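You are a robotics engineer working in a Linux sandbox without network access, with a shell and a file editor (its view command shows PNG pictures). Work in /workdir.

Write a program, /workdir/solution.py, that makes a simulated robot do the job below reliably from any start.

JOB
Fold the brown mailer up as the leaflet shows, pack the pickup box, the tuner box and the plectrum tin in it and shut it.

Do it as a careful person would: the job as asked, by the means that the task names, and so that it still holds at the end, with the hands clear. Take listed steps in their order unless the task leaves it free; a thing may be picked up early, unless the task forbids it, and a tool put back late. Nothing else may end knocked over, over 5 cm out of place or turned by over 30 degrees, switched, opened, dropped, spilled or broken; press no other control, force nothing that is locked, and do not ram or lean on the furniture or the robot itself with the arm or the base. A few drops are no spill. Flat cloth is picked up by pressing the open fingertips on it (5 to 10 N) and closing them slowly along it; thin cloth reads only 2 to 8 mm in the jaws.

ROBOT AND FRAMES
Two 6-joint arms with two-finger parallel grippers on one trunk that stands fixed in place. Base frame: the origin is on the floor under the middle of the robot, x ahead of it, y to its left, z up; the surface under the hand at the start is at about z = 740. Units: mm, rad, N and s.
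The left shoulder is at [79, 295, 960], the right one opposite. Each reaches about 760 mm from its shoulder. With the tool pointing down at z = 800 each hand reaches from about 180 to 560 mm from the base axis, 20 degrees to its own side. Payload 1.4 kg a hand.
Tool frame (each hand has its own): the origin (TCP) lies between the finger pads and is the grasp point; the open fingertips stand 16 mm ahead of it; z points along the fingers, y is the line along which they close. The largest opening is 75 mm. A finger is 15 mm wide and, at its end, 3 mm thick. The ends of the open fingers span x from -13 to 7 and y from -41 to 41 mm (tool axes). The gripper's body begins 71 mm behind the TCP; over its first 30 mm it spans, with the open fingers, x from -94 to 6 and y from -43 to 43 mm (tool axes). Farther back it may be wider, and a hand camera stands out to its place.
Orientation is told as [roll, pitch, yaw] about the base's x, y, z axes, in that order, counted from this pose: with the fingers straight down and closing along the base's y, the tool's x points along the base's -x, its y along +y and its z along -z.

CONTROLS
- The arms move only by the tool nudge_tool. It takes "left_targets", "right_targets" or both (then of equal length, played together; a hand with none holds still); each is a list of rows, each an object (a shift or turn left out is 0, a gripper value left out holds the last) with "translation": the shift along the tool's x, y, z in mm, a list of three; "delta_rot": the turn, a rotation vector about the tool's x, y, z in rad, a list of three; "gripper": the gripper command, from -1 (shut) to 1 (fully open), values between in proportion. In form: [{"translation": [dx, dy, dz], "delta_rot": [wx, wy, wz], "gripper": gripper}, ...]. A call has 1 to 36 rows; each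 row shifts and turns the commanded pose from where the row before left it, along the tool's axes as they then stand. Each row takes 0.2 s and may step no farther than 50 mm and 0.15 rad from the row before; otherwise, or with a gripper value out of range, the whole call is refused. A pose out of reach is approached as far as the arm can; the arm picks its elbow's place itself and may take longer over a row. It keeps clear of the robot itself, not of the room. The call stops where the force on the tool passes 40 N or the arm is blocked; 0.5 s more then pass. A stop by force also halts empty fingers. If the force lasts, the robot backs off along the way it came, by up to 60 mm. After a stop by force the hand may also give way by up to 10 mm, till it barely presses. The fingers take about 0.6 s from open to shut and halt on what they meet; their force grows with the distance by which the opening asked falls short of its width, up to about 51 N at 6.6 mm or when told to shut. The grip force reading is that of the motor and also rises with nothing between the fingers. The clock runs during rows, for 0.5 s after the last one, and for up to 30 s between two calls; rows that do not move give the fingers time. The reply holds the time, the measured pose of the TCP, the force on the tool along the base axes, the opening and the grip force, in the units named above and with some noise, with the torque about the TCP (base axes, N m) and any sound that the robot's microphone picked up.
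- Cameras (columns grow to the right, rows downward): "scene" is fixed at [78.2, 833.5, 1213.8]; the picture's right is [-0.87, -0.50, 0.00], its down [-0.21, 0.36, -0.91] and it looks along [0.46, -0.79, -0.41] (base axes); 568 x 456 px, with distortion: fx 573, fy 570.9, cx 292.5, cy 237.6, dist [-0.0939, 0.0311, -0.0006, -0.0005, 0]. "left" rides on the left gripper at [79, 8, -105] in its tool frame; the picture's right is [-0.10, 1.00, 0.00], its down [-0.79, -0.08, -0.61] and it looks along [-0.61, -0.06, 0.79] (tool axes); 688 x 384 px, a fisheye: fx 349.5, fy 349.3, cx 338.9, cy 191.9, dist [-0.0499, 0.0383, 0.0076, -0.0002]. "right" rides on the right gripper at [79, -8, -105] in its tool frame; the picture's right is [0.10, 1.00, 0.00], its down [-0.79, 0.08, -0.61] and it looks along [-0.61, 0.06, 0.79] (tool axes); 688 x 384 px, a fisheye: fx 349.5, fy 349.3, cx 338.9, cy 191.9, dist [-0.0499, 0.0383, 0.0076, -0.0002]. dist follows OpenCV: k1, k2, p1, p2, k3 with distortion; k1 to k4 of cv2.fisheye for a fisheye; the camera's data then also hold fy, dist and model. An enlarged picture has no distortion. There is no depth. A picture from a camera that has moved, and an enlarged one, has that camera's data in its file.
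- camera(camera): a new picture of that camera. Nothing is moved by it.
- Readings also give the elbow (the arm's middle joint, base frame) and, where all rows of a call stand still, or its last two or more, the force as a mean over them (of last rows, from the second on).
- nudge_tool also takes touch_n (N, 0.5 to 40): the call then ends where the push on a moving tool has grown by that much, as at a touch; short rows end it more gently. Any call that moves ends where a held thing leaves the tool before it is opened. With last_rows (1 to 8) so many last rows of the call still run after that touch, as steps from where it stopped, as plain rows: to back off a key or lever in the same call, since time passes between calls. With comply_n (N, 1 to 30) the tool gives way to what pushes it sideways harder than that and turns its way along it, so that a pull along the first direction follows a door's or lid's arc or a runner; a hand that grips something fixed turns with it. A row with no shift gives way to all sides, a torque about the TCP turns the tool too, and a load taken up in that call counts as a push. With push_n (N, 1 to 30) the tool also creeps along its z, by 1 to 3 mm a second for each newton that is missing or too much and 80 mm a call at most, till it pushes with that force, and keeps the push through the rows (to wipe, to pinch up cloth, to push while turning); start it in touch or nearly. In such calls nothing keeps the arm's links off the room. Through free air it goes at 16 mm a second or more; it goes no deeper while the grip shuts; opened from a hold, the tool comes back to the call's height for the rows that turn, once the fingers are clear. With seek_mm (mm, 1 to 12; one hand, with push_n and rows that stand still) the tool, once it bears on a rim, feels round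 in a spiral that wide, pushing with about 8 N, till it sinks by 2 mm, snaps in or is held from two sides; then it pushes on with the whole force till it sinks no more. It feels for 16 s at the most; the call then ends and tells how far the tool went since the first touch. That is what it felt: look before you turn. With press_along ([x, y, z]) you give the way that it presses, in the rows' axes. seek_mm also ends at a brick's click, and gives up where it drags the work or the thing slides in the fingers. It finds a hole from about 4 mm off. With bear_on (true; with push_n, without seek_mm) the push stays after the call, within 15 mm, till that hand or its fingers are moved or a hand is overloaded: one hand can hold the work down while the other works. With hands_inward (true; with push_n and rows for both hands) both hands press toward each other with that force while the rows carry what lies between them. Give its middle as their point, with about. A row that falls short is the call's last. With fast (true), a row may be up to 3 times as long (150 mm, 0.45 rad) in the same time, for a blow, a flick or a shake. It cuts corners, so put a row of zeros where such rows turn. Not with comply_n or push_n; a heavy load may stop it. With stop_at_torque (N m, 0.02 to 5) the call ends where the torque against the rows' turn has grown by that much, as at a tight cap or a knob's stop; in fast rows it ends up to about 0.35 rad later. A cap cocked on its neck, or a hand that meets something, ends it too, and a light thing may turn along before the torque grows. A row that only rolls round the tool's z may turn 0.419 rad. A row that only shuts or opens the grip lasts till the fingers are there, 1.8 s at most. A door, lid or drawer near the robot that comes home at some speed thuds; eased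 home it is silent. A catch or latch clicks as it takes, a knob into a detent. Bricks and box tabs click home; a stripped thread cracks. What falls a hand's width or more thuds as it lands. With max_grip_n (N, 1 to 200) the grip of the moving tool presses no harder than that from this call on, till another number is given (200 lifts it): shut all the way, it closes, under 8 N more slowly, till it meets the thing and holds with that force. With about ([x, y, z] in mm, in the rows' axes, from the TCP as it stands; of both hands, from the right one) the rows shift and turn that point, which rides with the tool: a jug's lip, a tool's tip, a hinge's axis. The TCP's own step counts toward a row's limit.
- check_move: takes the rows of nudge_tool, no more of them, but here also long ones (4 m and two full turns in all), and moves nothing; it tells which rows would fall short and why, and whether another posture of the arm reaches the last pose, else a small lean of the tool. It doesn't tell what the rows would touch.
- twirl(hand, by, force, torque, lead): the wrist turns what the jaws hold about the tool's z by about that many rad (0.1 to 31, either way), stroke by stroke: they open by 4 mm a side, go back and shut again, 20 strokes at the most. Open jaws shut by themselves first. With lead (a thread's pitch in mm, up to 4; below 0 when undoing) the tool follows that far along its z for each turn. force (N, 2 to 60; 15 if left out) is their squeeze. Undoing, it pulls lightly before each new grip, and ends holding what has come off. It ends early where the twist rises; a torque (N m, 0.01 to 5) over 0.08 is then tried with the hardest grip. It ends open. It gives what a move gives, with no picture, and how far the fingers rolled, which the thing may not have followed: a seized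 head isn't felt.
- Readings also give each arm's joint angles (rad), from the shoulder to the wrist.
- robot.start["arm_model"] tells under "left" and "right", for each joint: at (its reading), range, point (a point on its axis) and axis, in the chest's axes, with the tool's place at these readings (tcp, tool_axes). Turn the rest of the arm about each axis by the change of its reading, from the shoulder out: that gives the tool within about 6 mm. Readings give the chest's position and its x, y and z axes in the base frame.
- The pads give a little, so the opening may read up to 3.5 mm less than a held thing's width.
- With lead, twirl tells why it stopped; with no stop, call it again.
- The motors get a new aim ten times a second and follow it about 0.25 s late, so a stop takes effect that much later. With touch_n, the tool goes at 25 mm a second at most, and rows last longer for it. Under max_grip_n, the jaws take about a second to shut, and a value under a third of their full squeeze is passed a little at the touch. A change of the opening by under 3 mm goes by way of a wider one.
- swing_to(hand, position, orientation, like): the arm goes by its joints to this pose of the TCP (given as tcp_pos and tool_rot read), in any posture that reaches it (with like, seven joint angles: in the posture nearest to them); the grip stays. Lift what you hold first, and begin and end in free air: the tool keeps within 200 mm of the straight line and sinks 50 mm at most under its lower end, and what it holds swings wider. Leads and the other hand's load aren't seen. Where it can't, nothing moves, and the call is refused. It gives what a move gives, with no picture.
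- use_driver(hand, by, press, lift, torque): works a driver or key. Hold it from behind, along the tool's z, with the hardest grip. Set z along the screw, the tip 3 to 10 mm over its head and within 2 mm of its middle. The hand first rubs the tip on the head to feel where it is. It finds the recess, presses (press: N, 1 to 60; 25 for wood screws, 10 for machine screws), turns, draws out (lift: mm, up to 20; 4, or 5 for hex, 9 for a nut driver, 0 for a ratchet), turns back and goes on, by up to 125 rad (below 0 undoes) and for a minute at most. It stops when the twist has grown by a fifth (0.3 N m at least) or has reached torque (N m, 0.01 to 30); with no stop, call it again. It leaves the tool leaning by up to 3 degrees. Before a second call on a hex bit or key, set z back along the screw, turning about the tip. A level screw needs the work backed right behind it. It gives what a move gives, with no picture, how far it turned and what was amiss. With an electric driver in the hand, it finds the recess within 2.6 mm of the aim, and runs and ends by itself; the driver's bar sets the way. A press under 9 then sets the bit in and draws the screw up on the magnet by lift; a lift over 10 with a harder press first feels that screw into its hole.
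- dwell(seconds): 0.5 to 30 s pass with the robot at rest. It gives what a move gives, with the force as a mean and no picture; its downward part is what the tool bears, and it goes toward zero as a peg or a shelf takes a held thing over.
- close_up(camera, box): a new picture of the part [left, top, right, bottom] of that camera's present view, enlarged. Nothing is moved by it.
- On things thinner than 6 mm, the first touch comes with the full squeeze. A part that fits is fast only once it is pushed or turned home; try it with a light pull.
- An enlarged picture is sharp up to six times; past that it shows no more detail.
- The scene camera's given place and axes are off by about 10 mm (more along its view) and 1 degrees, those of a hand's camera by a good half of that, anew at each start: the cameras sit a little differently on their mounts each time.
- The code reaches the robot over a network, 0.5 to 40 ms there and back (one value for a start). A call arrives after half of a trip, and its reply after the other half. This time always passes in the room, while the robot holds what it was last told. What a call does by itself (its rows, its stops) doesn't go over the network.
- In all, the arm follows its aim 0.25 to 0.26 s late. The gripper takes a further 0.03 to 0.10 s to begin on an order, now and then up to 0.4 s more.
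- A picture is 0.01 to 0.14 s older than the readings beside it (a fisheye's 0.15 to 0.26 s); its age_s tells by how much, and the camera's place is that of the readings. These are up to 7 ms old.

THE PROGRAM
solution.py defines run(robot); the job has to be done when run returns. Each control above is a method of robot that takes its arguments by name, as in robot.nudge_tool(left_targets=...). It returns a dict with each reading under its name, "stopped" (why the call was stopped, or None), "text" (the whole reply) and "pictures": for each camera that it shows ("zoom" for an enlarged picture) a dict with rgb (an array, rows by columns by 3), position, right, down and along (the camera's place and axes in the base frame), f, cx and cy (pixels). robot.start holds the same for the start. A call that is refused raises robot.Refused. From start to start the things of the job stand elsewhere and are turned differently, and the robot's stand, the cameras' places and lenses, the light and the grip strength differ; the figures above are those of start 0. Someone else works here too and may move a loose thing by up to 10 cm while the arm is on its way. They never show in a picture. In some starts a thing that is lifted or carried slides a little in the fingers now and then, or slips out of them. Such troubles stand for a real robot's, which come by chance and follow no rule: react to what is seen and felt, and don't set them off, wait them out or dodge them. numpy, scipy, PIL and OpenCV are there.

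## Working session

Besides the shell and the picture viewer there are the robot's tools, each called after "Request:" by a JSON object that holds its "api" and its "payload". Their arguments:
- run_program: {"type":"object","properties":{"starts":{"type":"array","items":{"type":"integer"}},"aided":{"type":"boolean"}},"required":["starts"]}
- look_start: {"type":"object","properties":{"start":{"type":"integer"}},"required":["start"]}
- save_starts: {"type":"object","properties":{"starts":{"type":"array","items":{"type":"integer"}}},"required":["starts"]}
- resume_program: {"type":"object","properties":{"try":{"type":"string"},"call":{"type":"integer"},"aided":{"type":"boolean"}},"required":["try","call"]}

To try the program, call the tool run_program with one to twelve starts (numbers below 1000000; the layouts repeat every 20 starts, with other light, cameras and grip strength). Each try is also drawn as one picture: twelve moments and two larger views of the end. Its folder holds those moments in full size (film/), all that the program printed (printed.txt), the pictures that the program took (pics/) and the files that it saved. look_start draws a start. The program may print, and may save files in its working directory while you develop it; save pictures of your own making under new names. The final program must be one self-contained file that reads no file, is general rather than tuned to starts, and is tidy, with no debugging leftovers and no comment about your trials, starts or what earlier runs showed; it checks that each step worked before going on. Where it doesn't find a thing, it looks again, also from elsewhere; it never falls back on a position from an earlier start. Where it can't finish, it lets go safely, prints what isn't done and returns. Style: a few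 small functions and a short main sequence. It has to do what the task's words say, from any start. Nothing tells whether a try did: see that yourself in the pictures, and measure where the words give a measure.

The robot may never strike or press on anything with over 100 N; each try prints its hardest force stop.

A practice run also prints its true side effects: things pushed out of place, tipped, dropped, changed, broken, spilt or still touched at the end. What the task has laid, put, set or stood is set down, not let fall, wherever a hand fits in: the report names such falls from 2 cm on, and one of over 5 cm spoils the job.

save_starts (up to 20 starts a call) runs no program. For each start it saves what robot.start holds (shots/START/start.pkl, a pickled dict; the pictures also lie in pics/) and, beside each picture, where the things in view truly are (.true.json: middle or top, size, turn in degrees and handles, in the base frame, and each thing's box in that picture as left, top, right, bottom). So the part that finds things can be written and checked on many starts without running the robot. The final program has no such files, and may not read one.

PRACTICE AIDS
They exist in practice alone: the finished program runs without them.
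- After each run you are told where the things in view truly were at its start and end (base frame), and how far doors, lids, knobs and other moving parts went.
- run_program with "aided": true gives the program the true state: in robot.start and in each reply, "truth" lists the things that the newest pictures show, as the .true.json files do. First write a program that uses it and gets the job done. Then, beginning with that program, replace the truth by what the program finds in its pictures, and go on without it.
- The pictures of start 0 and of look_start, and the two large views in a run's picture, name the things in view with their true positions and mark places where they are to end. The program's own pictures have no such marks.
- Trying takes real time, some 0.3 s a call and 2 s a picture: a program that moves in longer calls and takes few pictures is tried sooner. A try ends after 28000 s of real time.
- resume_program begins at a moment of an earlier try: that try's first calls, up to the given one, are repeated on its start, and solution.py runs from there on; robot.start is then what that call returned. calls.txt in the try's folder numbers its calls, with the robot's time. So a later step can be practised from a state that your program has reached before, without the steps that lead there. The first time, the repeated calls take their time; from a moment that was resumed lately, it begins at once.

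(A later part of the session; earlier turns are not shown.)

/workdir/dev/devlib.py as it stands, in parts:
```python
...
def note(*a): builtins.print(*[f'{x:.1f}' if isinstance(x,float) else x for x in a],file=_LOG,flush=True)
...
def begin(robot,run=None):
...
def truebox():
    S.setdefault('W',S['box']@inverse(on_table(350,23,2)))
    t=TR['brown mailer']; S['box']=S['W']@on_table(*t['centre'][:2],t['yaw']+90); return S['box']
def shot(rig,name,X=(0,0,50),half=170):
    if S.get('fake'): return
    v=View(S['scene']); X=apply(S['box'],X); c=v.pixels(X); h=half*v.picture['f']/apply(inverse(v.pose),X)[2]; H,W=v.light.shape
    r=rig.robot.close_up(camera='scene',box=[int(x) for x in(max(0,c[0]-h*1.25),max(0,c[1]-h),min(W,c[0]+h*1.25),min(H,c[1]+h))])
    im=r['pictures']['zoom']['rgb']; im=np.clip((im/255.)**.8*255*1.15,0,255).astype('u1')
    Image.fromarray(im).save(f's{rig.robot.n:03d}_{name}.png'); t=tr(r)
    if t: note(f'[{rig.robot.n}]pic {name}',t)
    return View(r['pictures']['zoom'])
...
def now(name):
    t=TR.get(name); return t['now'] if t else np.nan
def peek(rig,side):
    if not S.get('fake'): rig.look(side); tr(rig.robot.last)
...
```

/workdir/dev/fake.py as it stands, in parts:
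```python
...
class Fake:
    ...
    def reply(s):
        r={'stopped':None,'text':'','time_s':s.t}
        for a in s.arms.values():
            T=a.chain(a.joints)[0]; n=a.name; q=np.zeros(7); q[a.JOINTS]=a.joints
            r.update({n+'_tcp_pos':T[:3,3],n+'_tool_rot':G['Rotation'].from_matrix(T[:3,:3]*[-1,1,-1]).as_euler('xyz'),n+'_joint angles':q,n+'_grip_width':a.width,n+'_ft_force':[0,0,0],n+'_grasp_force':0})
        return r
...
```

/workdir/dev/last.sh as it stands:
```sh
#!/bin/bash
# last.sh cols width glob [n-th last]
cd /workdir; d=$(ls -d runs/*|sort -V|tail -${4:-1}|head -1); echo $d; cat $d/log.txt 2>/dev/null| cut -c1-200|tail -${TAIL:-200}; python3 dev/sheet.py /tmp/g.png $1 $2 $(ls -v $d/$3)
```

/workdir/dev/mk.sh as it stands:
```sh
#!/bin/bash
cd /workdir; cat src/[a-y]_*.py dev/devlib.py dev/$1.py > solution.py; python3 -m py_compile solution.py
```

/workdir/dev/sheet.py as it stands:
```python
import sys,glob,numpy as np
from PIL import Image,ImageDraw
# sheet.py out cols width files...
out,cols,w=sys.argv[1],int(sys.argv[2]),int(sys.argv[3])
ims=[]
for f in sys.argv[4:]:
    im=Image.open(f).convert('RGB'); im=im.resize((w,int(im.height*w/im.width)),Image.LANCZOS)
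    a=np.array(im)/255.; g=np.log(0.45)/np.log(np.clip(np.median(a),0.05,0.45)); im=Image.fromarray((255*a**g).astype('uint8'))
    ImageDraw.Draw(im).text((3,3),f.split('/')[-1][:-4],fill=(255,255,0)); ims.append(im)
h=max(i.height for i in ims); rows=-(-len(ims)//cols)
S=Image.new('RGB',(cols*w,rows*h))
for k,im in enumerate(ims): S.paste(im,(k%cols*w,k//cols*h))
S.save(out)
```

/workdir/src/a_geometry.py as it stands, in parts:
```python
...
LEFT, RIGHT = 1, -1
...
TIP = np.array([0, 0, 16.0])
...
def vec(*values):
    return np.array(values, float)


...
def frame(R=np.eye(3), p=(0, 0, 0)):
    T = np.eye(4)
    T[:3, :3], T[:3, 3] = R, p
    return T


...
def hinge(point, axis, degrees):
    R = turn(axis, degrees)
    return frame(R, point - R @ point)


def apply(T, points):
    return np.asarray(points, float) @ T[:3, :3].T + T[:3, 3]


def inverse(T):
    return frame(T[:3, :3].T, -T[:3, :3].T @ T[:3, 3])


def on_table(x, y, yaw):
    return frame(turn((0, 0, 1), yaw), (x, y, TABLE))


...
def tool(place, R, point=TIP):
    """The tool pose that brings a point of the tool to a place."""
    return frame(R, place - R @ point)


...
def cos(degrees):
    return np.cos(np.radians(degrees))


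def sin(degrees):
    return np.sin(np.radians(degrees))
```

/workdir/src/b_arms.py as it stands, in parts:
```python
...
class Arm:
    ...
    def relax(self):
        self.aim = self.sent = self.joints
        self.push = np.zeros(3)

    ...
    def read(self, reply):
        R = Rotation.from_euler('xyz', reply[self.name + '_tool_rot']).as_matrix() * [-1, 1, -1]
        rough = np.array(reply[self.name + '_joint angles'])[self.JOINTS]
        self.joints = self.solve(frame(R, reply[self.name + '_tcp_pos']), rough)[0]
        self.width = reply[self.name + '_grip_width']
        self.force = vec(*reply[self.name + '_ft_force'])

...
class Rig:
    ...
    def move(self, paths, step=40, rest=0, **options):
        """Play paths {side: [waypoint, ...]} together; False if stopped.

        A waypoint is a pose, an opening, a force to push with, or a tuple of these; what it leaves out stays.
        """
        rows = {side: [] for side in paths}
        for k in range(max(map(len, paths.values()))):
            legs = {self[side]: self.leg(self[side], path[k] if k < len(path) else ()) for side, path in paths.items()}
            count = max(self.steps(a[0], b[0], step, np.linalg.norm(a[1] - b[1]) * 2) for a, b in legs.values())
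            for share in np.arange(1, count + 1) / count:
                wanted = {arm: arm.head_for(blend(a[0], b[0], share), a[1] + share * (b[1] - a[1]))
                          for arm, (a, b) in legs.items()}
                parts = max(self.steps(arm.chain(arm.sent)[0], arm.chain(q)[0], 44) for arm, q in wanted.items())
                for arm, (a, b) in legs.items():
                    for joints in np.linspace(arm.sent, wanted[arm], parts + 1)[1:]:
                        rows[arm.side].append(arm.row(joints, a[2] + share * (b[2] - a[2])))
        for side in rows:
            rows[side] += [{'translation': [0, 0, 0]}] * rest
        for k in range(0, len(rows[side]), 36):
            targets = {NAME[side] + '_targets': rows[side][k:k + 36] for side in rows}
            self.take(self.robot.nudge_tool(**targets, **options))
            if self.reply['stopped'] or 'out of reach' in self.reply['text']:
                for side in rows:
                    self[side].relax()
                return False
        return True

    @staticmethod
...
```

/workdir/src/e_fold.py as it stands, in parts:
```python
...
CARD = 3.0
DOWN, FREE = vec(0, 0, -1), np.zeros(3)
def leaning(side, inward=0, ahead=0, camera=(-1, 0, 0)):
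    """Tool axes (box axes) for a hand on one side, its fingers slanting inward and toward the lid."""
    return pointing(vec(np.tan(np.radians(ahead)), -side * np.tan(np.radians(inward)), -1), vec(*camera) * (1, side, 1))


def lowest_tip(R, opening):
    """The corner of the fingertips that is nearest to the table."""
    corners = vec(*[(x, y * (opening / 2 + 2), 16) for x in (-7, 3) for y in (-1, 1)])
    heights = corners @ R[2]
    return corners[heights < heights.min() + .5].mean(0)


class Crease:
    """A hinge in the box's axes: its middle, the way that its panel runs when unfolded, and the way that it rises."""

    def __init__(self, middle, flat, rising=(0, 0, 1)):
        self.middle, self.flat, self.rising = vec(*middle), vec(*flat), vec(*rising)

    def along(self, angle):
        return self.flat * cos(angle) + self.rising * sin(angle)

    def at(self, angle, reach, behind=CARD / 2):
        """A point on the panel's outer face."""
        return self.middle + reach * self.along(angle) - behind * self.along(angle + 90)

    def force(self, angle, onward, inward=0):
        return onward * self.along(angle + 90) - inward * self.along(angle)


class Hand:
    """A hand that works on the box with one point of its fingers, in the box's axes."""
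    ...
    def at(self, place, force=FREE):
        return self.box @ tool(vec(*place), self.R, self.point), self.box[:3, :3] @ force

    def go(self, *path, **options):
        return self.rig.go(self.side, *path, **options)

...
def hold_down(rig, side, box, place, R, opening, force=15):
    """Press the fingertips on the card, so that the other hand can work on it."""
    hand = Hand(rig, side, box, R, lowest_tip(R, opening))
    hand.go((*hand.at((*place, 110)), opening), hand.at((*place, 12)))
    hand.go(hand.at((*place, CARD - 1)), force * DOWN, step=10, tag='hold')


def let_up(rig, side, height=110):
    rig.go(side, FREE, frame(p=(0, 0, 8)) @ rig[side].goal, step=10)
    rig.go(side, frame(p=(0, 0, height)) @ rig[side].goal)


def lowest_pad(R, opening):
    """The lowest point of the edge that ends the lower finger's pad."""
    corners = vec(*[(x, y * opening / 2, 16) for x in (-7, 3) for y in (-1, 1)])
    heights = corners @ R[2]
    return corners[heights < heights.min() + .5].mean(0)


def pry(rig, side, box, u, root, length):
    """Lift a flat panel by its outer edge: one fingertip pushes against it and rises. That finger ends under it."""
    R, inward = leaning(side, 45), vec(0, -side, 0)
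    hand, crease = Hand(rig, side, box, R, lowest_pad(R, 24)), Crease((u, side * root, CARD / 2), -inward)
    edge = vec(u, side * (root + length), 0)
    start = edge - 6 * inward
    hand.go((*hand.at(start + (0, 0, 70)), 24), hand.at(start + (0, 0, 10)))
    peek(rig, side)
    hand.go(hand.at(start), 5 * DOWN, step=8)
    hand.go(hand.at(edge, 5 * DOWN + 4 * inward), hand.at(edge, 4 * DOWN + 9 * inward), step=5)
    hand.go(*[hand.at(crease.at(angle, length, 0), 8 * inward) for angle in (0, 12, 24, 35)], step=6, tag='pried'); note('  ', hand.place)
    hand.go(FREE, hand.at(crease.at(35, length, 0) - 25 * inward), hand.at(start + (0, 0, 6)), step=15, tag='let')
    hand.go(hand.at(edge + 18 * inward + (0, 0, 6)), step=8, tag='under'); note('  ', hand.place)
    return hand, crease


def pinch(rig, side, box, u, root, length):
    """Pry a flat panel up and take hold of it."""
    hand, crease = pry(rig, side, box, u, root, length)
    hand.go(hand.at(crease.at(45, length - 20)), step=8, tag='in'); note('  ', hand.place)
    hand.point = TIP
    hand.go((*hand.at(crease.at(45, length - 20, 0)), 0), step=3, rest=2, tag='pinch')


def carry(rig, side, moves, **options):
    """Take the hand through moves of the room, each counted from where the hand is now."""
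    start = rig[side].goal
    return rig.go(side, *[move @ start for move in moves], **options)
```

Request:
{"api": "resume_program", "payload": {"try": "029_start4", "call": 62, "aided": true}}

```text
start 4: the program ran to its end; ended at 139 s after 26 calls; force stops 0; side effects: parts mailer is still touched; picture: runs/034_start4/film.png
truly, at the start (base frame, mm): brown mailer middle [350.0, 23.0, 741.0], turned -88.0 degrees; pickup box middle [485.0, 279.0, 749.0], turned 94.0 degrees; brown mailer inside top [354.0, 23.0, 743.0], turned -88.0 degrees; tuner box middle [460.0, -209.0, 748.0], turned -97.0 degrees; plectrum tin middle [578.0, -170.0, 748.0], turned 2.0 degrees; brown mailer right inner wall middle [355.0, -173.0, 741.0], turned to -0.0 degrees (shut 90.0, open 0.0); brown mailer right wall top middle [354.0, -137.0, 741.0], turned to -0.0 degrees (shut 90.0, open 0.0); brown mailer right outer wall middle [353.0, -99.0, 741.0], turned to -0.0 degrees (shut 90.0, open 0.0); red plug middle [383.0, -325.0, 747.0], turned -90.0 degrees; brown mailer right front ear middle [269.0, -87.0, 741.0], turned to -0.0 degrees (shut 90.0, open 0.0); brown mailer right back ear middle [437.0, -82.0, 741.0], turned to 0.0 degrees (shut 90.0, open 0.0); brown mailer left front ear middle [263.0, 128.0, 741.0], turned to -0.0 degrees (shut 90.0, open 0.0); red patch lead middle [284.0, -355.0, 743.0]; brown mailer front wall middle [265.0, 21.0, 741.0], turned to 0.0 degrees (shut 90.0, open 0.0); red plug middle [383.0, -385.0, 747.0], turned -90.0 degrees; brown mailer left outer wall middle [346.0, 146.0, 741.0], turned to -0.0 degrees (shut 90.0, open 0.0)
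truly, at the end (base frame, mm): brown mailer middle [385.0, 47.0, 741.0], turned -89.0 degrees; pickup box middle [485.0, 279.0, 749.0], turned 94.0 degrees; brown mailer inside top [389.0, 47.0, 743.0], turned -89.0 degrees; tuner box middle [460.0, -209.0, 748.0], turned -97.0 degrees; plectrum tin middle [578.0, -170.0, 748.0], turned 2.0 degrees; brown mailer front wall middle [301.0, 45.0, 749.0], turned to 13.6 degrees (shut 90.0, open 0.0); brown mailer right lid wing middle [467.0, -51.0, 856.0], turned to 26.2 degrees (shut 90.0, open 0.0); brown mailer right back ear middle [450.0, -60.0, 772.0], turned to -0.5 degrees (shut 90.0, open 0.0); brown mailer back wall middle [448.0, 48.0, 774.0], turned to 70.8 degrees (shut 90.0, open 0.0); brown mailer left front ear middle [300.0, 153.0, 749.0], turned to 0.9 degrees (shut 90.0, open 0.0); brown mailer right front ear middle [305.0, -63.0, 749.0], turned to -0.0 degrees (shut 90.0, open 0.0); brown mailer right wall top middle [389.0, -113.0, 742.0], turned to -0.0 degrees (shut 90.0, open 0.0); brown mailer right inner wall middle [389.0, -150.0, 742.0], turned to -0.0 degrees (shut 90.0, open 0.0); brown mailer left outer wall middle [383.0, 169.0, 741.0], turned to 0.0 degrees (shut 90.0, open 0.0); brown mailer right outer wall middle [388.0, -76.0, 742.0], turned to 0.1 degrees (shut 90.0, open 0.0); brown mailer left back ear middle [446.0, 156.0, 772.0], turned to -1.2 degrees (shut 90.0, open 0.0)
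truly, parts that move: brown mailer right inner wall turns from 90 (shut) to 0 (open) degrees: -0 at the start, -0 to -0 on the way, -0 at the end; brown mailer right wall top turns from 90 (shut) to 0 (open) degrees: -0 at the start, -0 to -0 on the way, -0 at the end; brown mailer right outer wall turns from 90 (shut) to 0 (open) degrees: -0 at the start, -0 to 0.4 on the way, 0.1 at the end; brown mailer right front ear turns from 90 (shut) to 0 (open) degrees: -0 at the start, -0 to -0 on the way, -0 at the end; brown mailer right back ear turns from 90 (shut) to 0 (open) degrees: 0 at the start, -6.3 to 0.1 on the way, -0.5 at the end; brown mailer left front ear turns from 90 (shut) to 0 (open) degrees: -0 at the start, -0 to 0.9 on the way, 0.9 at the end; brown mailer front wall turns from 90 (shut) to 0 (open) degrees: 0 at the start, 0 to 13.6 on the way, 13.6 at the end; brown mailer left outer wall turns from 90 (shut) to 0 (open) degrees: -0 at the start, -0 to 0.9 on the way, 0 at the end
```

```bash
cd /workdir; dev/last.sh 3 420 's[0-9]*.png'
```

```text
runs/034_start4
resumed 62
[63]lift r:75,-104,123 e2,-3,-7 F2,-1,-1 w2 bm@349,23,742,0,0 bw=64
[64]rest r:150,-103,80 e-3,-3,-2 F-4,-2,1 w2 bm@350,23,741,0,0 bw=26 l=1
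[65] l:-27,42,9 e-2,1,-2 F-0,-0,-1 w20 bm@350,23,742,0,0
[67]carried r:184,-76,85 e-3,-1,2 F-4,-1,2 w2 bm@385,46,743,1,1 rlw=43
[70]hold l:-35,2,3 e0,0,0 F-1,1,22 w0 bm@385,46,741,1,0 l=-2 bw=30
   STOP None ["left hand out of reach, approached as far as the arm can: row 6 (row 6: the arm would meet the robot's body; short by 6.0 mm and 0.017 rad)"]
[71]let r:139,-130,107 e2,1,-1 F4,1,-1 w20 rlw=23 bw=24
[73]under r:174,-109,46 e-2,1,-2 F4,1,-2 w0 
   FAR 2 right [ 563.1 -119.9  795.9] 24.8 [0.1 1.4 0.5 1.1 0.8 0.1]
[74]a35 r:158,-94,69 e-0,-4,-3 F6,1,0 w0 bm@386,46,741,1,0 rlw=54 bw=26
   [154.2 -93.8  68.9]
[75]a50 r:135,-83,85 e7,-10,-0 F6,-1,-0 w0 rlw=52 l=4 bw=41
   [130.6 -82.5  84.6]
[77]a65 r:107,-79,84 e11,-13,2 F4,-3,0 w0 bm@386,47,741,1,0 rlw=46 bw=55
   [102.9 -78.8  84.1]
[78]a80 r:80,-73,72 e11,-7,4 F7,-3,2 w0 rlw=33 bw=72
   [ 76.2 -72.9  71.5]
[79]a95 r:60,-69,64 e8,-3,7 F4,-1,2 w0 rlw=26 bw=89 l=1
   [ 56.5 -68.6  63.9]
[81]a110 r:38,-67,51 e-0,-1,-3 F5,1,-0 w0 bm@385,47,741,1,0 bw=114
   [ 33.5 -67.2  50.7]
[82]a125 r:20,-68,43 e-5,-2,-4 F3,-1,2 w0 bw=134
   [ 15.7 -67.8  43. ]
[84]a135 r:19,-68,41 e1,-1,-1 F3,0,2 w0 rbe=-2 lbe=-2
   [ 15.  -67.5  40.9]
[85]a142 r:17,-67,37 e3,-1,1 F6,-0,4 w0 rbe=-6 bw=138
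   [ 12.6 -66.5  37.2]
[87]off r:84,-160,84 e-1,1,-5 F-1,0,-1 w0 rbe=-0 bw=71
```

View /tmp/g.png

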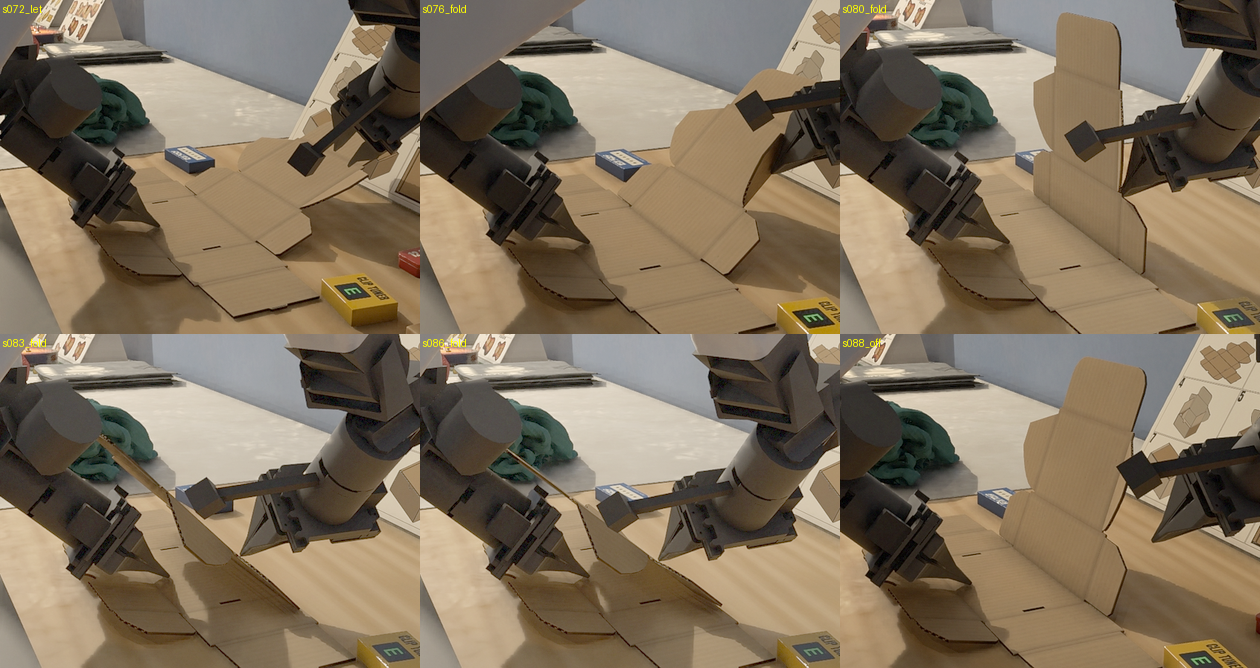

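```bash
cd /workdir; cat > dev/e16.py <<'EOF'
def run(robot):
    rig=begin(robot,'034_start4'); B=truebox(); s=RIGHT; c=Crease((-51.5,0,1.5),(-1,0,0))
    rig.go(s,B@tool(vec(0,s*220,120),leaning(s,45)))
    let_up(rig,-s,90)
    hold_down(rig,-s,B,(22,-s*35),leaning(-s,25,0,(0,1,0)),0,18)
    h=Hand(rig,s,B,leaning(s,45,0),(-6,0,16))
    h.go(h.at(c.at(5,54)+(0,s*160,40)),h.at(c.at(5,54)+(0,s*142,0)),h.at(c.at(6,54)+(0,s*118,0)),step=25,tag='under'); peek(rig,s)
    for a,r,v,t in ((12,54,95,.5),(25,54,78,1.5),(45,54,68,2),(70,54,66,2.3),(95,55,66,2.5),(115,55,66,3),(130,55,66,3.5),(142,55,66,5)):
        h.go(h.at(c.at(a,r)+(0,s*v,0),c.force(a,t)),step=12,tag=f'a{a}'); note('  ',h.place)
        if a in(25,142): shot(rig,'fold',(-40,0,50),130)
    h.go(h.at(c.at(135,55)+(0,s*65,0)),*[h.at(c.at(a,58)+(0,s*65,0)) for a in (110,85,55)],h.at(c.at(55,58)+(0,s*160,40)),step=20,tag='off')
    shot(rig,'off',(0,0,50),130)
    h=Hand(rig,s,B,leaning(s,40,0,(0,-1,0)),(0,0,16))
    for end,name in ((-1,'front'),(1,'back')):
        wall=Crease((end*51.5,s*85,1.5),(end,0,0))
        def ear(tilt): return Crease(wall.at(tilt,28,0),(0,s,0),wall.along(tilt+90))
        h.go(h.at(ear(71).at(0,75,16)+(0,0,40)),h.at(ear(71).at(0,32,14)),step=30,tag='behind'); peek(rig,s)
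        for a,t,f in ((10,80,1),(40,84,1.5),(70,82,1.7),(100,74,2),(125,68,2.5),(142,66,3.5)):
            h.go(h.at(ear(t).at(a,32,4),ear(t).force(a,f)),step=10,tag=f'e{a}')
            if a in(142,): shot(rig,'ear',(0,s*50,40),100)
        h.go(*[h.at(ear(71).at(a,34,4)) for a in (130,100,70,55)],h.at(ear(71).at(55,34,4)+(0,s*60,25)),step=20,tag='off')
    shot(rig,'ears',(0,0,50),130)
EOF
dev/mk.sh e16; python3 dev/fake.py 034_start4 87
```

```text
[108]e125 r:-45,-67,39 e-9,4,1 F0,0,0 w0     FAR 1 right [348.3 -30.4 790.4] 4.2 [ 0.4  0.6  2.3 -0.1  1.   2. ]
[109]e142 r:-60,-63,33 e-17,2,-3 F0,0,0 w0     FAR 2 right [341.8 -22.8 788.6] 7.9 [ 0.5  0.6  2.3 -0.1  1.   2. ]
[110]off r:-36,-168,61 e-0,-0,0 F0,0,0 w0     FAR 1 right [350.3 -26.7 789.5] 5.2 [ 0.4  0.6  2.2 -0.1  1.   2. ]
dry run done [118]off r:36,-168,61 e-0,-0,0
```

```bash
cd /workdir; python3 - <<'EOF'
s=open('dev/e16.py').read()
s=s.replace("    h=Hand(rig,s,B,leaning(s,40,0,(0,-1,0)),(0,0,16))\n","").replace("        wall=Crease((end","        h=Hand(rig,s,B,leaning(s,40,0,(-.25 if end<0 else -.1,-1,0)),(0,0,16))\n        wall=Crease((end")
open('dev/e16.py','w').write(s)
EOF
dev/mk.sh e16; python3 dev/fake.py 034_start4 87
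```

```text
dry run done [118]off r:36,-168,61 e-0,-0,0
```

Request:
{"api": "resume_program", "payload": {"try": "034_start4", "call": 87, "aided": true}}

```text
start 4: the program ran to its end; ended at 185 s after 40 calls; force stops 1, the hardest at 43 N; side effects: parts mailer is still touched; parts mailer flap is still touched; picture: runs/035_start4/film.png
truly, at the start (base frame, mm): brown mailer middle [350.0, 23.0, 741.0], turned -88.0 degrees; pickup box middle [485.0, 279.0, 749.0], turned 94.0 degrees; brown mailer inside top [354.0, 23.0, 743.0], turned -88.0 degrees; tuner box middle [460.0, -209.0, 748.0], turned -97.0 degrees; plectrum tin middle [578.0, -170.0, 748.0], turned 2.0 degrees; brown mailer right inner wall middle [355.0, -173.0, 741.0], turned to -0.0 degrees (shut 90.0, open 0.0); brown mailer right wall top middle [354.0, -137.0, 741.0], turned to -0.0 degrees (shut 90.0, open 0.0); brown mailer right outer wall middle [353.0, -99.0, 741.0], turned to -0.0 degrees (shut 90.0, open 0.0); red plug middle [383.0, -325.0, 747.0], turned -90.0 degrees; brown mailer right front ear middle [269.0, -87.0, 741.0], turned to -0.0 degrees (shut 90.0, open 0.0); brown mailer right back ear middle [437.0, -82.0, 741.0], turned to 0.0 degrees (shut 90.0, open 0.0); brown mailer left front ear middle [263.0, 128.0, 741.0], turned to -0.0 degrees (shut 90.0, open 0.0); red patch lead middle [284.0, -355.0, 743.0]; brown mailer front wall middle [265.0, 21.0, 741.0], turned to 0.0 degrees (shut 90.0, open 0.0); red plug middle [383.0, -385.0, 747.0], turned -90.0 degrees; brown mailer left outer wall middle [346.0, 146.0, 741.0], turned to -0.0 degrees (shut 90.0, open 0.0)
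truly, at the end (base frame, mm): brown mailer middle [354.0, 71.0, 741.0], turned -103.0 degrees; pickup box middle [485.0, 279.0, 749.0], turned 94.0 degrees; brown mailer inside top [358.0, 70.0, 743.0], turned -103.0 degrees; tuner box middle [445.0, -203.0, 748.0], turned -96.0 degrees; plectrum tin middle [578.0, -170.0, 748.0], turned 2.0 degrees; brown mailer left outer wall middle [381.0, 191.0, 742.0], turned to 0.0 degrees (shut 90.0, open 0.0); brown mailer left back ear middle [444.0, 161.0, 769.0], turned to -0.9 degrees (shut 90.0, open 0.0); brown mailer back wall middle [421.0, 56.0, 771.0], turned to 59.7 degrees (shut 90.0, open 0.0); brown mailer right lid wing middle [432.0, -48.0, 848.0], turned to 26.4 degrees (shut 90.0, open 0.0); brown mailer right back ear middle [396.0, -49.0, 770.0], turned to 1.4 degrees (shut 90.0, open 0.0); brown mailer left front ear middle [296.0, 194.0, 748.0], turned to 0.8 degrees (shut 90.0, open 0.0); brown mailer left wall top middle [389.0, 227.0, 742.0], turned to -0.0 degrees (shut 90.0, open 0.0); brown mailer front wall middle [271.0, 90.0, 747.0], turned to 10.1 degrees (shut 90.0, open 0.0); brown mailer right inner wall middle [311.0, -120.0, 742.0], turned to -0.0 degrees (shut 90.0, open 0.0); brown mailer right wall top middle [319.0, -85.0, 742.0], turned to -0.0 degrees (shut 90.0, open 0.0); brown mailer left inner wall middle [397.0, 263.0, 742.0], turned to 0.0 degrees (shut 90.0, open 0.0)
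truly, parts that move: brown mailer right inner wall turns from 90 (shut) to 0 (open) degrees: -0 at the start, -0 to -0 on the way, -0 at the end; brown mailer right wall top turns from 90 (shut) to 0 (open) degrees: -0 at the start, -0.1 to -0 on the way, -0 at the end; brown mailer right outer wall turns from 90 (shut) to 0 (open) degrees: -0 at the start, -0 to 0.4 on the way, 0 at the end; brown mailer right front ear turns from 90 (shut) to 0 (open) degrees: -0 at the start, -0.8 to -0 on the way, -0.8 at the end; brown mailer right back ear turns from 90 (shut) to 0 (open) degrees: 0 at the start, -7.1 to 11.3 on the way, 1.4 at the end; brown mailer left front ear turns from 90 (shut) to 0 (open) degrees: -0 at the start, -0 to 0.9 on the way, 0.8 at the end; brown mailer front wall turns from 90 (shut) to 0 (open) degrees: 0 at the start, 0 to 13.6 on the way, 10.1 at the end; brown mailer left outer wall turns from 90 (shut) to 0 (open) degrees: -0 at the start, -0 to 0.8 on the way, 0 at the end
```

```bash
cd /workdir; dev/last.sh 3 420 's[0-9]*.png'
```

```text
runs/035_start4
resumed 87
[88] r:5,-219,119 e5,1,-1 F4,0,-1 w0 bm@386,47,741,1,0
[90] l:-66,36,29 e-28,33,-69 F-0,0,-3 w0 bm@369,60,741,0,0
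[91] l:-17,68,-1 e-35,34,-14 F1,3,32 w0 bm@368,61,741,-1,0 bw=58 l=-2
[92]hold l:-21,71,7 e0,0,0 F0,0,1 w0 
   STOP stopped in row 3 (left hand): the force on the tool passed its limit at 43 N (the readings are from after the stop); the commanded pose is now the measured one ['stops so far: 1, the hardest a
[93]under r:-108,-118,6 e3,0,0 F-0,-2,0 w0 
[95]a12 r:-115,-101,6 e-4,-6,-5 F-2,-1,2 w0 bm@362,66,741,-7,0 fw=10
   [-108.6 -100.9    5.7]
[96]a25 r:-99,-75,25 e8,3,2 F-0,0,-0 w0 bm@362,67,741,-7,0
   [-92.6 -74.7  25.5]
[98]a45 r:-81,-64,41 e15,4,2 F0,0,-0 w0 
   [-75.3 -63.6  41.4]
[99]a70 r:-61,-60,54 e16,5,3 F-2,-1,-0 w0 
   [-54.6 -60.5  54.7]
[100]a95 r:-37,-64,57 e17,2,0 F-1,-0,0 w0 bw=55 rlw=24
   [-30.7 -63.7  57. ]
[101]a115 r:-18,-67,48 e17,-1,-4 F-3,-1,0 w0 bm@362,66,741,-7,0 bw=46 rlw=21
   [-11.9 -67.4  47.9]
[102]a130 r:-6,-70,38 e16,-4,-6 F-2,-2,1 w0 bm@363,66,741,-7,0 bw=40 rlw=19
   [ -0.1 -70.1  38.1]
[103]a142 r:3,-73,25 e17,-6,-11 F-2,0,1 w0 bm@363,66,741,-6,0 bw=35 rlw=16
   [  9.  -72.8  25.4]
[105]off r:-92,-159,84 e0,1,-4 F1,1,-2 w0 bw=49
[107]behind r:-71,-115,22 e3,2,-1 F-1,-1,2 w0 
[109]e10 r:-45,-113,29 e10,4,-0 F-1,-0,1 w0 
[110]e40 r:-25,-106,34 e12,6,3 F-2,0,0 w0 
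[111]e70 r:-19,-93,38 e8,6,4 F-1,-1,1 w0 
[112]e100 r:-28,-78,38 e1,5,1 F-2,-1,1 w0 
[113]e125 r:-44,-66,35 e-7,4,-3 F1,-1,-1 w0 
[114]e142 r:-57,-60,31 e-14,3,-5 F0,0,0 w0 
[116]off r:-36,-167,57 e1,0,-4 F2,0,-2 w0 
[117]behind r:76,-119,25 e3,-2,2 F-0,-1,4 w0 tb@460,-207,748,-7,0 rlw=20
[119]e10 r:53,-115,25 e-2,3,-4 F1,-0,2 w0 tb@445,-203,748,-6,0
[120]e40 r:38,-109,31 e1,3,-1 F2,-2,0 w0 bm@363,66,741,-7,0 rbe=7 bw=60
[121]e70 r:31,-99,31 e4,0,-2 F3,-3,0 w0 bm@359,68,742,-9,0 rbe=11
[122]e100 r:37,-86,34 e8,-2,-3 F-0,-3,1 w0 bm@357,70,742,-10,0 rbe=8
[123]e125 r:48,-66,41 e12,4,3 F-2,-2,1 w0 bm@358,72,741,-9,0 rbe=2 rlw=27
[124]e142 r:57,-59,37 e14,3,1 F-2,-1,1 w0 bm@360,71,741,-8,0 rlw=30
[126]off r:38,-166,55 e1,2,-6 F-1,-0,-0 w0 bm@354,71,741,-13,0 rlw=26
```

View /tmp/g.png

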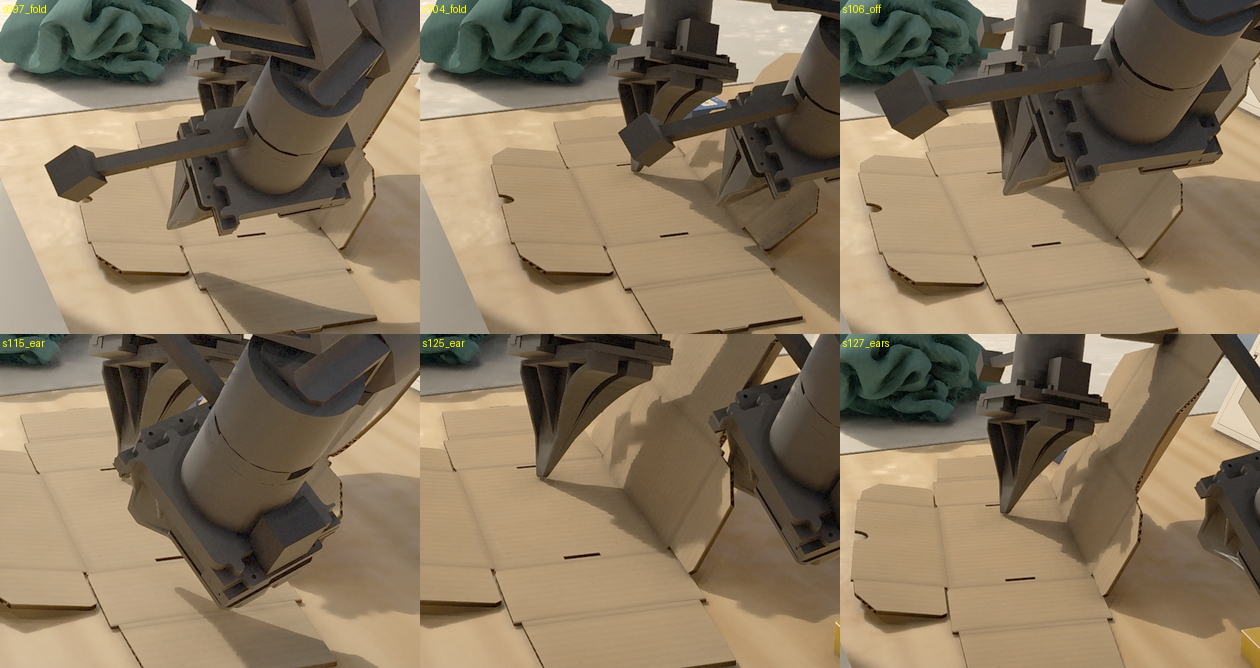

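```bash
cd /workdir
python3 - <<'EOF'
s=open('src/b_arms.py').read()
s=s.replace("""            if self.reply['stopped'] or 'out of reach' in self.reply['text']:
                for side in rows:
                    self[side].relax()
                return False
""","""            if self.reply['stopped'] or 'out of reach' in self.reply['text']:
                for side in rows:
                    if self.reply['stopped'] or not self[side].push.any():
                        self[side].relax()
                return False
""")
open('src/b_arms.py','w').write(s)
s=open('src/e_fold.py').read()
s=s[:s.index('class Crease')]+'''def lowest_pad(R, opening):
    """The lowest point of the edge that ends the lower finger's pad."""
    corners = vec(*[(x, y * opening / 2, 16) for x in (-7, 3) for y in (-1, 1)])
    heights = corners @ R[2]
    return corners[heights < heights.min() + .5].mean(0)


class Crease:
    """A hinge in the box's axes: its middle, the way that its panel runs when unfolded, and the way that it rises."""

    def __init__(self, middle, flat, rising=(0, 0, 1)):
        self.middle, self.flat, self.rising = vec(*middle), vec(*flat), vec(*rising)

    def along(self, angle):
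        return self.flat * cos(angle) + self.rising * sin(angle)

    def at(self, angle, reach, v=0, behind=CARD / 2):
        """A point on the panel's outer face, shifted by v to the left."""
        return self.middle + reach * self.along(angle) - behind * self.along(angle + 90) + (0, v, 0)

    def force(self, angle, onward):
        return onward * self.along(angle + 90)

    def turned(self, box, angle):
        """The move of the room that turns the panel by an angle."""
        return box @ hinge(self.middle, np.cross(self.flat, self.rising), angle) @ inverse(box)


FRONT, BACK = Crease((-51.5, 0, 1.5), (-1, 0, 0)), Crease((51.5, 0, 1.5), (1, 0, 0))


class Hand:
    """A hand that works on the box with one point of its fingers, in the box's axes."""

    def __init__(self, rig, side, box, R, point=TIP):
        self.rig, self.side, self.box, self.R, self.point = rig, side, box, R, vec(*point)

    def at(self, place, force=FREE, R=None):
        return self.box @ tool(vec(*place), self.R if R is None else R, self.point), self.box[:3, :3] @ force

    def go(self, *path, **options):
        return self.rig.go(self.side, *path, **options)

    @property
    def place(self):
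        return apply(inverse(self.box) @ self.rig[self.side].pose, self.point)


def hold_down(rig, side, box, place, inward=25, ahead=0, opening=0, force=20):
    """Press the fingertips on the card, so that the other hand can work on it."""
    R = leaning(side, inward, ahead, (0, 1, 0))
    hand, upright = Hand(rig, side, box, R, lowest_tip(R, opening)), leaning(side, inward, min(ahead, 15), (0, 1, 0))
    hand.go((*hand.at((*place, 100), R=upright), opening), hand.at((*place, 30)), hand.at((*place, 12)))
    hand.go(hand.at((*place, CARD - 1)), force * DOWN, step=10, tag='hold')
    return hand


def let_up(hand, height=100):
    """Take a pressing hand straight off the card."""
    place = apply(inverse(hand.box) @ hand.rig[hand.side].goal, hand.point)
    hand.go(FREE, hand.at(place + (0, 0, 12)), step=10)
    hand.go(hand.at(place + (0, 0, 30)), hand.at(place + (0, 0, height), R=leaning(hand.side, 25, 10, (0, 1, 0))))


def carry(rig, side, moves, **options):
    """Take the hand through moves of the room, each counted from where the hand is now."""
    start = rig[side].goal
    return rig.go(side, *[move @ start for move in moves], **options)


def pry(rig, side, box, u, root, length, top=35):
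    """Lift a flat panel by its outer edge: one fingertip pushes against it and rises. It then rests a little open."""
    R, inward = leaning(side, 45), vec(0, -side, 0)
    hand, crease = Hand(rig, side, box, R, lowest_pad(R, 24)), Crease((u, side * root, CARD / 2), -inward)
    edge = vec(u, side * (root + length), 0)
    start = edge - 6 * inward
    hand.go((*hand.at(start + (0, 0, 70)), 24), hand.at(start + (0, 0, 10)))
    peek(rig, side)
    hand.go(hand.at(start), 5 * DOWN, step=8)
    hand.go(hand.at(edge, 5 * DOWN + 4 * inward), hand.at(edge, 4 * DOWN + 9 * inward), step=5)
    hand.go(*[hand.at(crease.at(angle, length, behind=0), 8 * inward) for angle in np.linspace(0, top, 4)], step=6, tag='pried')
    hand.go(FREE, hand.at(crease.at(top, length, 25 * side)), hand.at(start + (0, 0, 6)), step=15, tag='let')
    return hand, crease


def pinch_wing(rig, side, box):
    """Pry one of the lid's wings up and take hold of it."""
    holder = hold_down(rig, -side, box, (150, -side * 50), ahead=10, opening=20, force=22)
    hand, crease = pry(rig, side, box, 177, 77.1, 58.4)
    hand.go(hand.at((177, side * 117, 6)), hand.at(crease.at(45, 38)), step=8)
    hand.point = TIP
    hand.go((*hand.at(crease.at(45, 38, behind=0)), 0), step=3, rest=2, tag='pinch')
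    let_up(holder, 60)


def start_walls(rig, side, box):
    """With a wing in the hand, bend the front and the back wall so far that a finger fits under each."""
    holder = hold_down(rig, -side, box, (-72, -side * 40), opening=20, force=18)
    carry(rig, side, [FRONT.turned(box, -angle) for angle in (10, 20, 30, 40, 28, 16)], step=20, tag='front')
    let_up(holder, 60)
    carry(rig, side, [FRONT.turned(box, angle) for angle in (8, 16)], step=20)
    holder = hold_down(rig, -side, box, (-25, -side * 30), opening=20)
    carry(rig, side, [BACK.turned(box, angle) for angle in (15, 30, 45, 58, 70, 58, 43, 28)], step=20, tag='back')
    let_up(holder, 60)


def fold_back(rig, side, box):
    """Let the wing go and push the back wall far over, so that it springs back to upright."""
    holder = hold_down(rig, -side, box, (-31, 0), inward=20, ahead=44)
    rig.go(side, 20, rig[side].goal @ frame(p=(0, 0, -40)), step=15)
    hand = Hand(rig, side, box, leaning(side, 45), (4, 0, 16))
    hand.go((*hand.at(BACK.at(32, 130, side * 185)), 0), hand.at(BACK.at(20, 122, side * 160)), hand.at(BACK.at(21, 122, side * 110)), step=25)
    hand.go(*[hand.at(BACK.at(angle, reach, side * v), BACK.force(angle, force)) for angle, reach, v, force in (
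        (35, 118, 90, .5), (50, 108, 72, 1), (65, 90, 66, 1.3), (80, 68, 66, 2), (95, 56, 66, 2.5), (110, 55, 66, 3),
        (125, 55, 66, 3.5), (142, 55, 66, 6))], step=12, rest=3, tag='back')
    hand.go(*[hand.at(BACK.at(angle, 55, side * 66)) for angle in (135, 110, 85, 60)], hand.at(BACK.at(60, 55, side * 190) + (0, 0, 50)), step=20, tag='off')
    let_up(holder)


def fold_front(rig, side, box):
    """Slip a finger under the front wall and push it far over."""
    hand = Hand(rig, side, box, leaning(side, 45), (-6, 0, 16))
    hand.go((*hand.at((-60, side * 190, 90)), 0), hand.at(FRONT.at(30, 60, side * 160)), hand.at(FRONT.at(5, 54, side * 142)))
    peek(rig, side)
    hand.go(hand.at(FRONT.at(6, 54, side * 118)), *[hand.at(FRONT.at(angle, 55, side * v), FRONT.force(angle, force), leaning(side, 45, ahead)) for angle, v, force, ahead in (
        (12, 95, .5, 0), (25, 78, 1.5, 0), (45, 68, 2, 5))], step=12, tag='a45')
    shot(rig,'fold',(-40,0,50),130)
    hand.go(*[hand.at(FRONT.at(angle, 55, side * v), FRONT.force(angle, force), leaning(side, 45, ahead)) for angle, v, force, ahead in (
        (70, 66, 2.3, 15), (95, 66, 2.5, 25), (120, 66, 3, 32), (142, 66, 5, 35))], step=12, rest=3, tag='front')
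    shot(rig,'fold',(-40,0,50),130)
    hand.go(*[hand.at(FRONT.at(angle, 58, side * 66), R=leaning(side, 45, ahead)) for angle, ahead in ((135, 35), (110, 30), (85, 20), (55, 5))],
            hand.at(FRONT.at(55, 58, side * 170) + (0, 0, 40)), step=20, tag='off')


def fold_ear(rig, side, box, wall):
    """Push an ear round till it points into the box. The wall gives way to the push, first inward, then outward."""
    def ear(tilt):
        return Crease(wall.at(tilt, 36, side * 85, 0), (0, side, 0), wall.along(tilt + 90))

    hand = Hand(rig, side, box, leaning(side, 36, 0, (-.25 if wall is FRONT else -.1, -1, 0)))
    hand.go((*hand.at(ear(71).at(0, 75, behind=16) + (0, 0, 40)), 0), hand.at(ear(71).at(0, 32, behind=14)), step=30)
    peek(rig, side)
    for angle, tilt, force in ((10, 80, 1), (40, 86, 1.5), (70, 84, 1.7), (100, 74, 2), (125, 66, 2.5), (142, 62, 3.5)):
        hand.go(hand.at(ear(tilt).at(angle, 32, behind=4), ear(tilt).force(angle, force)), step=10, tag=f'e{angle}')
    shot(rig,'ear',(0,side*50,40),100)
    hand.go(*[hand.at(ear(71).at(angle, 34, behind=4)) for angle in (130, 100, 70, 55)],
            hand.at(ear(71).at(55, 34, side * 60, 4) + (0, 0, 25)), step=20, tag='off')
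'''
open('src/e_fold.py','w').write(s)
EOF
cat > dev/e17.py <<'EOF'
def run(robot):
    rig=begin(robot,'014_start4'); B=truebox(); s=RIGHT
    pinch_wing(rig,s,B); start_walls(rig,s,B); peek(rig,-s); B=truebox()
    carry(rig,s,[on_table(382,50,0)@inverse(B)],step=12,tag='carried'); peek(rig,-s); B=truebox()
    fold_back(rig,s,B); peek(rig,-s); B=truebox()
    hold_down(rig,-s,B,(22,-s*35))
    fold_front(rig,s,B); B=truebox()
    fold_ear(rig,s,B,FRONT); B=truebox()
    fold_ear(rig,s,B,BACK)
    shot(rig,'ears',(0,0,50),130)
EOF
dev/mk.sh e17; python3 dev/fake.py 014_start4 36
```

```text
dry run done [89]off r:39,-168,69 e-0,-0,0 
```

Request:
{"api": "resume_program", "payload": {"try": "014_start4", "call": 36, "aided": true}}

```text
start 4: the program ran to its end; ended at 173 s after 65 calls; force stops 1, the hardest at 40 N; side effects: parts mailer is still touched; picture: runs/036_start4/film.png
truly, at the start (base frame, mm): brown mailer middle [350.0, 23.0, 741.0], turned -88.0 degrees; pickup box middle [485.0, 279.0, 749.0], turned 94.0 degrees; brown mailer inside top [354.0, 23.0, 743.0], turned -88.0 degrees; tuner box middle [460.0, -209.0, 748.0], turned -97.0 degrees; plectrum tin middle [578.0, -170.0, 748.0], turned 2.0 degrees; brown mailer right inner wall middle [355.0, -173.0, 741.0], turned to -0.0 degrees (shut 90.0, open 0.0); brown mailer right wall top middle [354.0, -137.0, 741.0], turned to -0.0 degrees (shut 90.0, open 0.0); brown mailer right outer wall middle [353.0, -99.0, 741.0], turned to -0.0 degrees (shut 90.0, open 0.0); red plug middle [383.0, -325.0, 747.0], turned -90.0 degrees; brown mailer right front ear middle [269.0, -87.0, 741.0], turned to -0.0 degrees (shut 90.0, open 0.0); brown mailer right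 back ear middle [437.0, -82.0, 741.0], turned to 0.0 degrees (shut 90.0, open 0.0); brown mailer left front ear middle [263.0, 128.0, 741.0], turned to -0.0 degrees (shut 90.0, open 0.0); red patch lead middle [284.0, -355.0, 743.0]; brown mailer front wall middle [265.0, 21.0, 741.0], turned to 0.0 degrees (shut 90.0, open 0.0); red plug middle [383.0, -385.0, 747.0], turned -90.0 degrees; brown mailer left outer wall middle [346.0, 146.0, 741.0], turned to -0.0 degrees (shut 90.0, open 0.0)
truly, at the end (base frame, mm): brown mailer middle [400.0, 120.0, 741.0], turned -92.0 degrees; pickup box middle [493.0, 292.0, 749.0], turned 82.0 degrees; brown mailer inside top [404.0, 120.0, 743.0], turned -92.0 degrees; tuner box middle [460.0, -209.0, 748.0], turned -97.0 degrees; plectrum tin middle [578.0, -170.0, 748.0], turned 2.0 degrees; brown mailer back wall middle [465.0, 117.0, 773.0], turned to 65.9 degrees (shut 90.0, open 0.0); brown mailer right back ear middle [444.0, 19.0, 779.0], turned to 52.3 degrees (shut 90.0, open 0.0); brown mailer right inner wall middle [392.0, -76.0, 742.0], turned to 0.0 degrees (shut 90.0, open 0.0); brown mailer right outer wall middle [395.0, -2.0, 741.0], turned to -0.0 degrees (shut 90.0, open 0.0); brown mailer right wall top middle [393.0, -39.0, 741.0], turned to 0.0 degrees (shut 90.0, open 0.0); brown mailer front wall middle [316.0, 124.0, 749.0], turned to 13.3 degrees (shut 90.0, open 0.0); brown mailer right lid wing middle [486.0, 17.0, 853.0], turned to 24.8 degrees (shut 90.0, open 0.0); brown mailer right front ear middle [314.0, 18.0, 757.0], turned to 22.2 degrees (shut 90.0, open 0.0); brown mailer lid middle [500.0, 116.0, 849.0], turned to -1.0 degrees (shut 90.0, open 0.0); brown mailer left back ear middle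 [469.0, 225.0, 771.0], turned to -0.4 degrees (shut 90.0, open 0.0); brown mailer left outer wall middle [405.0, 243.0, 742.0], turned to 0.0 degrees (shut 90.0, open 0.0)
truly, parts that move: brown mailer right inner wall turns from 90 (shut) to 0 (open) degrees: -0 at the start, -0 to -0 on the way, 0 at the end; brown mailer right wall top turns from 90 (shut) to 0 (open) degrees: -0 at the start, -0 to -0 on the way, 0 at the end; brown mailer right outer wall turns from 90 (shut) to 0 (open) degrees: -0 at the start, -0 to 0.5 on the way, -0 at the end; brown mailer right front ear turns from 90 (shut) to 0 (open) degrees: -0 at the start, -0.8 to 22.2 on the way, 22.2 at the end; brown mailer right back ear turns from 90 (shut) to 0 (open) degrees: 0 at the start, -11.6 to 98.2 on the way, 52.3 at the end; brown mailer left front ear turns from 90 (shut) to 0 (open) degrees: -0 at the start, -0 to 0.9 on the way, 0.9 at the end; brown mailer front wall turns from 90 (shut) to 0 (open) degrees: 0 at the start, 0 to 14.8 on the way, 13.3 at the end; brown mailer left outer wall turns from 90 (shut) to 0 (open) degrees: -0 at the start, -0 to 3 on the way, 0 at the end
```

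```bash
cd /workdir; dev/last.sh 3 420 's[0-9]*.png'
```

```text
runs/036_start4
resumed 36
[38]hold l:158,54,4 e-3,6,-1 F-0,1,23 w20 bm@350,23,742,2,0
[43]pried r:177,-105,54 e2,11,10 F2,-6,3 w24 rlw=45
[44]let r:174,-133,17 e-1,0,3 F1,-0,1 w24 rlw=20
[45] r:173,-101,30 e-1,-4,-6 F-1,-0,-1 w24 rlw=35
[46]pinch r:175,-104,30 e-1,-0,2 F0,-0,0 w2 rlw=45
[49] l:-70,38,16 e2,0,2 F0,0,1 w20 bm@350,24,742,2,0
[50]hold l:-70,41,5 e1,3,2 F-0,2,22 w20 
[51]front r:158,-105,89 e-2,-1,-1 F-6,-1,-1 w2 bm@349,23,755,2,15 fw=15 low=3 bw=2
[52] l:-73,39,14 e-1,2,-1 F-0,-0,-1 w20 bm@348,23,756,1,13 low=1
[54] r:177,-102,32 e0,2,4 F-7,-0,1 w2 bm@353,26,743,2,1 bw=-0
[56]hold l:-24,32,5 e1,4,1 F-0,1,20 w20 bm@353,26,741,2,0 bw=2
[57]back r:148,-105,81 e-2,-1,-3 F-4,-1,-1 w2 bm@352,25,741,1,0 bw=27
[58] l:-25,30,13 e-0,3,-2 F0,-1,-1 w20 bm@352,25,742,1,0
[61]carried r:181,-85,84 e1,-1,0 F-4,-2,1 w2 bm@387,43,743,0,1
[63] l:-29,-3,16 e1,0,2 F-0,1,1 w0 bm@387,44,743,0,1
[64]hold l:-34,4,2 e-3,6,-1 F-2,1,23 w0 bm@388,43,741,1,0 bw=29
[65] r:133,-127,107 e-1,1,-2 F-3,-0,-1 w20 rlw=22 bw=23
[67]back r:1,-80,44 e-11,-14,7 F2,-8,10 w0 bm@388,44,741,1,0 rbe=-12 rlw=26 l=-6 bw=141
[68]off r:83,-190,94 e-2,0,-5 F1,1,-1 w0 bw=70 rbe=1
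[70] l:-28,-3,105 e1,0,1 F-1,1,-1 w0 l=-0
[73]hold l:23,36,4 e1,3,1 F-1,-0,21 w0 
[76]a45 r:-113,-127,1 e0,0,0 F-1,-1,0 w0 bm@388,46,741,0,0 fw=10
   STOP stopped in row 7 (right hand): the force on the tool passed its limit at 40 N (the readings are from after the stop); the commanded pose is now the measured one ['stops so far: 1, the hardest 
[78]front r:-8,-75,24 e6,-10,-10 F-1,0,0 w0 bm@410,86,741,-4,0 pb@493,284,749,179,0 rfe=22 bw=64 fw=14
[80]off r:-91,-168,88 e1,2,-0 F-1,1,0 w0 
[83]e10 r:-50,-113,43 e6,4,5 F-2,-1,2 w0 
[84]e40 r:-28,-104,47 e8,7,8 F-1,-0,0 w0 
[85]e70 r:-21,-92,49 e6,7,8 F-1,-2,1 w0 
[86]e100 r:-32,-75,52 e-1,8,6 F-0,-0,0 w0 
[87]e125 r:-48,-63,49 e-7,7,2 F1,-0,1 w0 
[88]e142 r:-63,-60,43 e-14,3,-1 F1,1,-2 w0 
[90]off r:-37,-167,68 e2,1,-1 F0,1,-0 w0 
[91] r:83,-116,37 e6,1,6 F-1,-1,1 w0 bm@409,87,741,-4,0 pb@493,284,749,178,0 bw=61
[93]e10 r:61,-115,40 e5,3,3 F2,-1,-1 w0 rbe=11 bw=77
[94]e40 r:44,-110,41 e7,2,2 F4,-1,-1 w0 bm@408,88,741,-5,0 rbe=33 l=-2
[95]e70 r:32,-99,40 e5,1,-0 F2,-1,-1 w0 rbe=66
[96]e100 r:35,-84,47 e4,-0,2 F1,-1,-1 w0 bm@408,89,741,-4,0 pb@493,285,749,178,0 rbe=98 bw=72 rlw=32
[97]e125 r:47,-70,48 e6,0,2 F-1,-1,0 w0 bm@414,98,742,2,0 pb@493,290,749,174,0 rbe=95 bw=66 rlw=25
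[98]e142 r:65,-60,51 e16,2,7 F-2,-1,0 w0 bm@405,117,741,0,0 pb@493,292,749,173,0 rbe=59
[100]off r:40,-165,66 e1,3,-2 F1,0,-1 w0 bm@400,120,741,-2,0 pb@493,292,749,172,0 rbe=52
```

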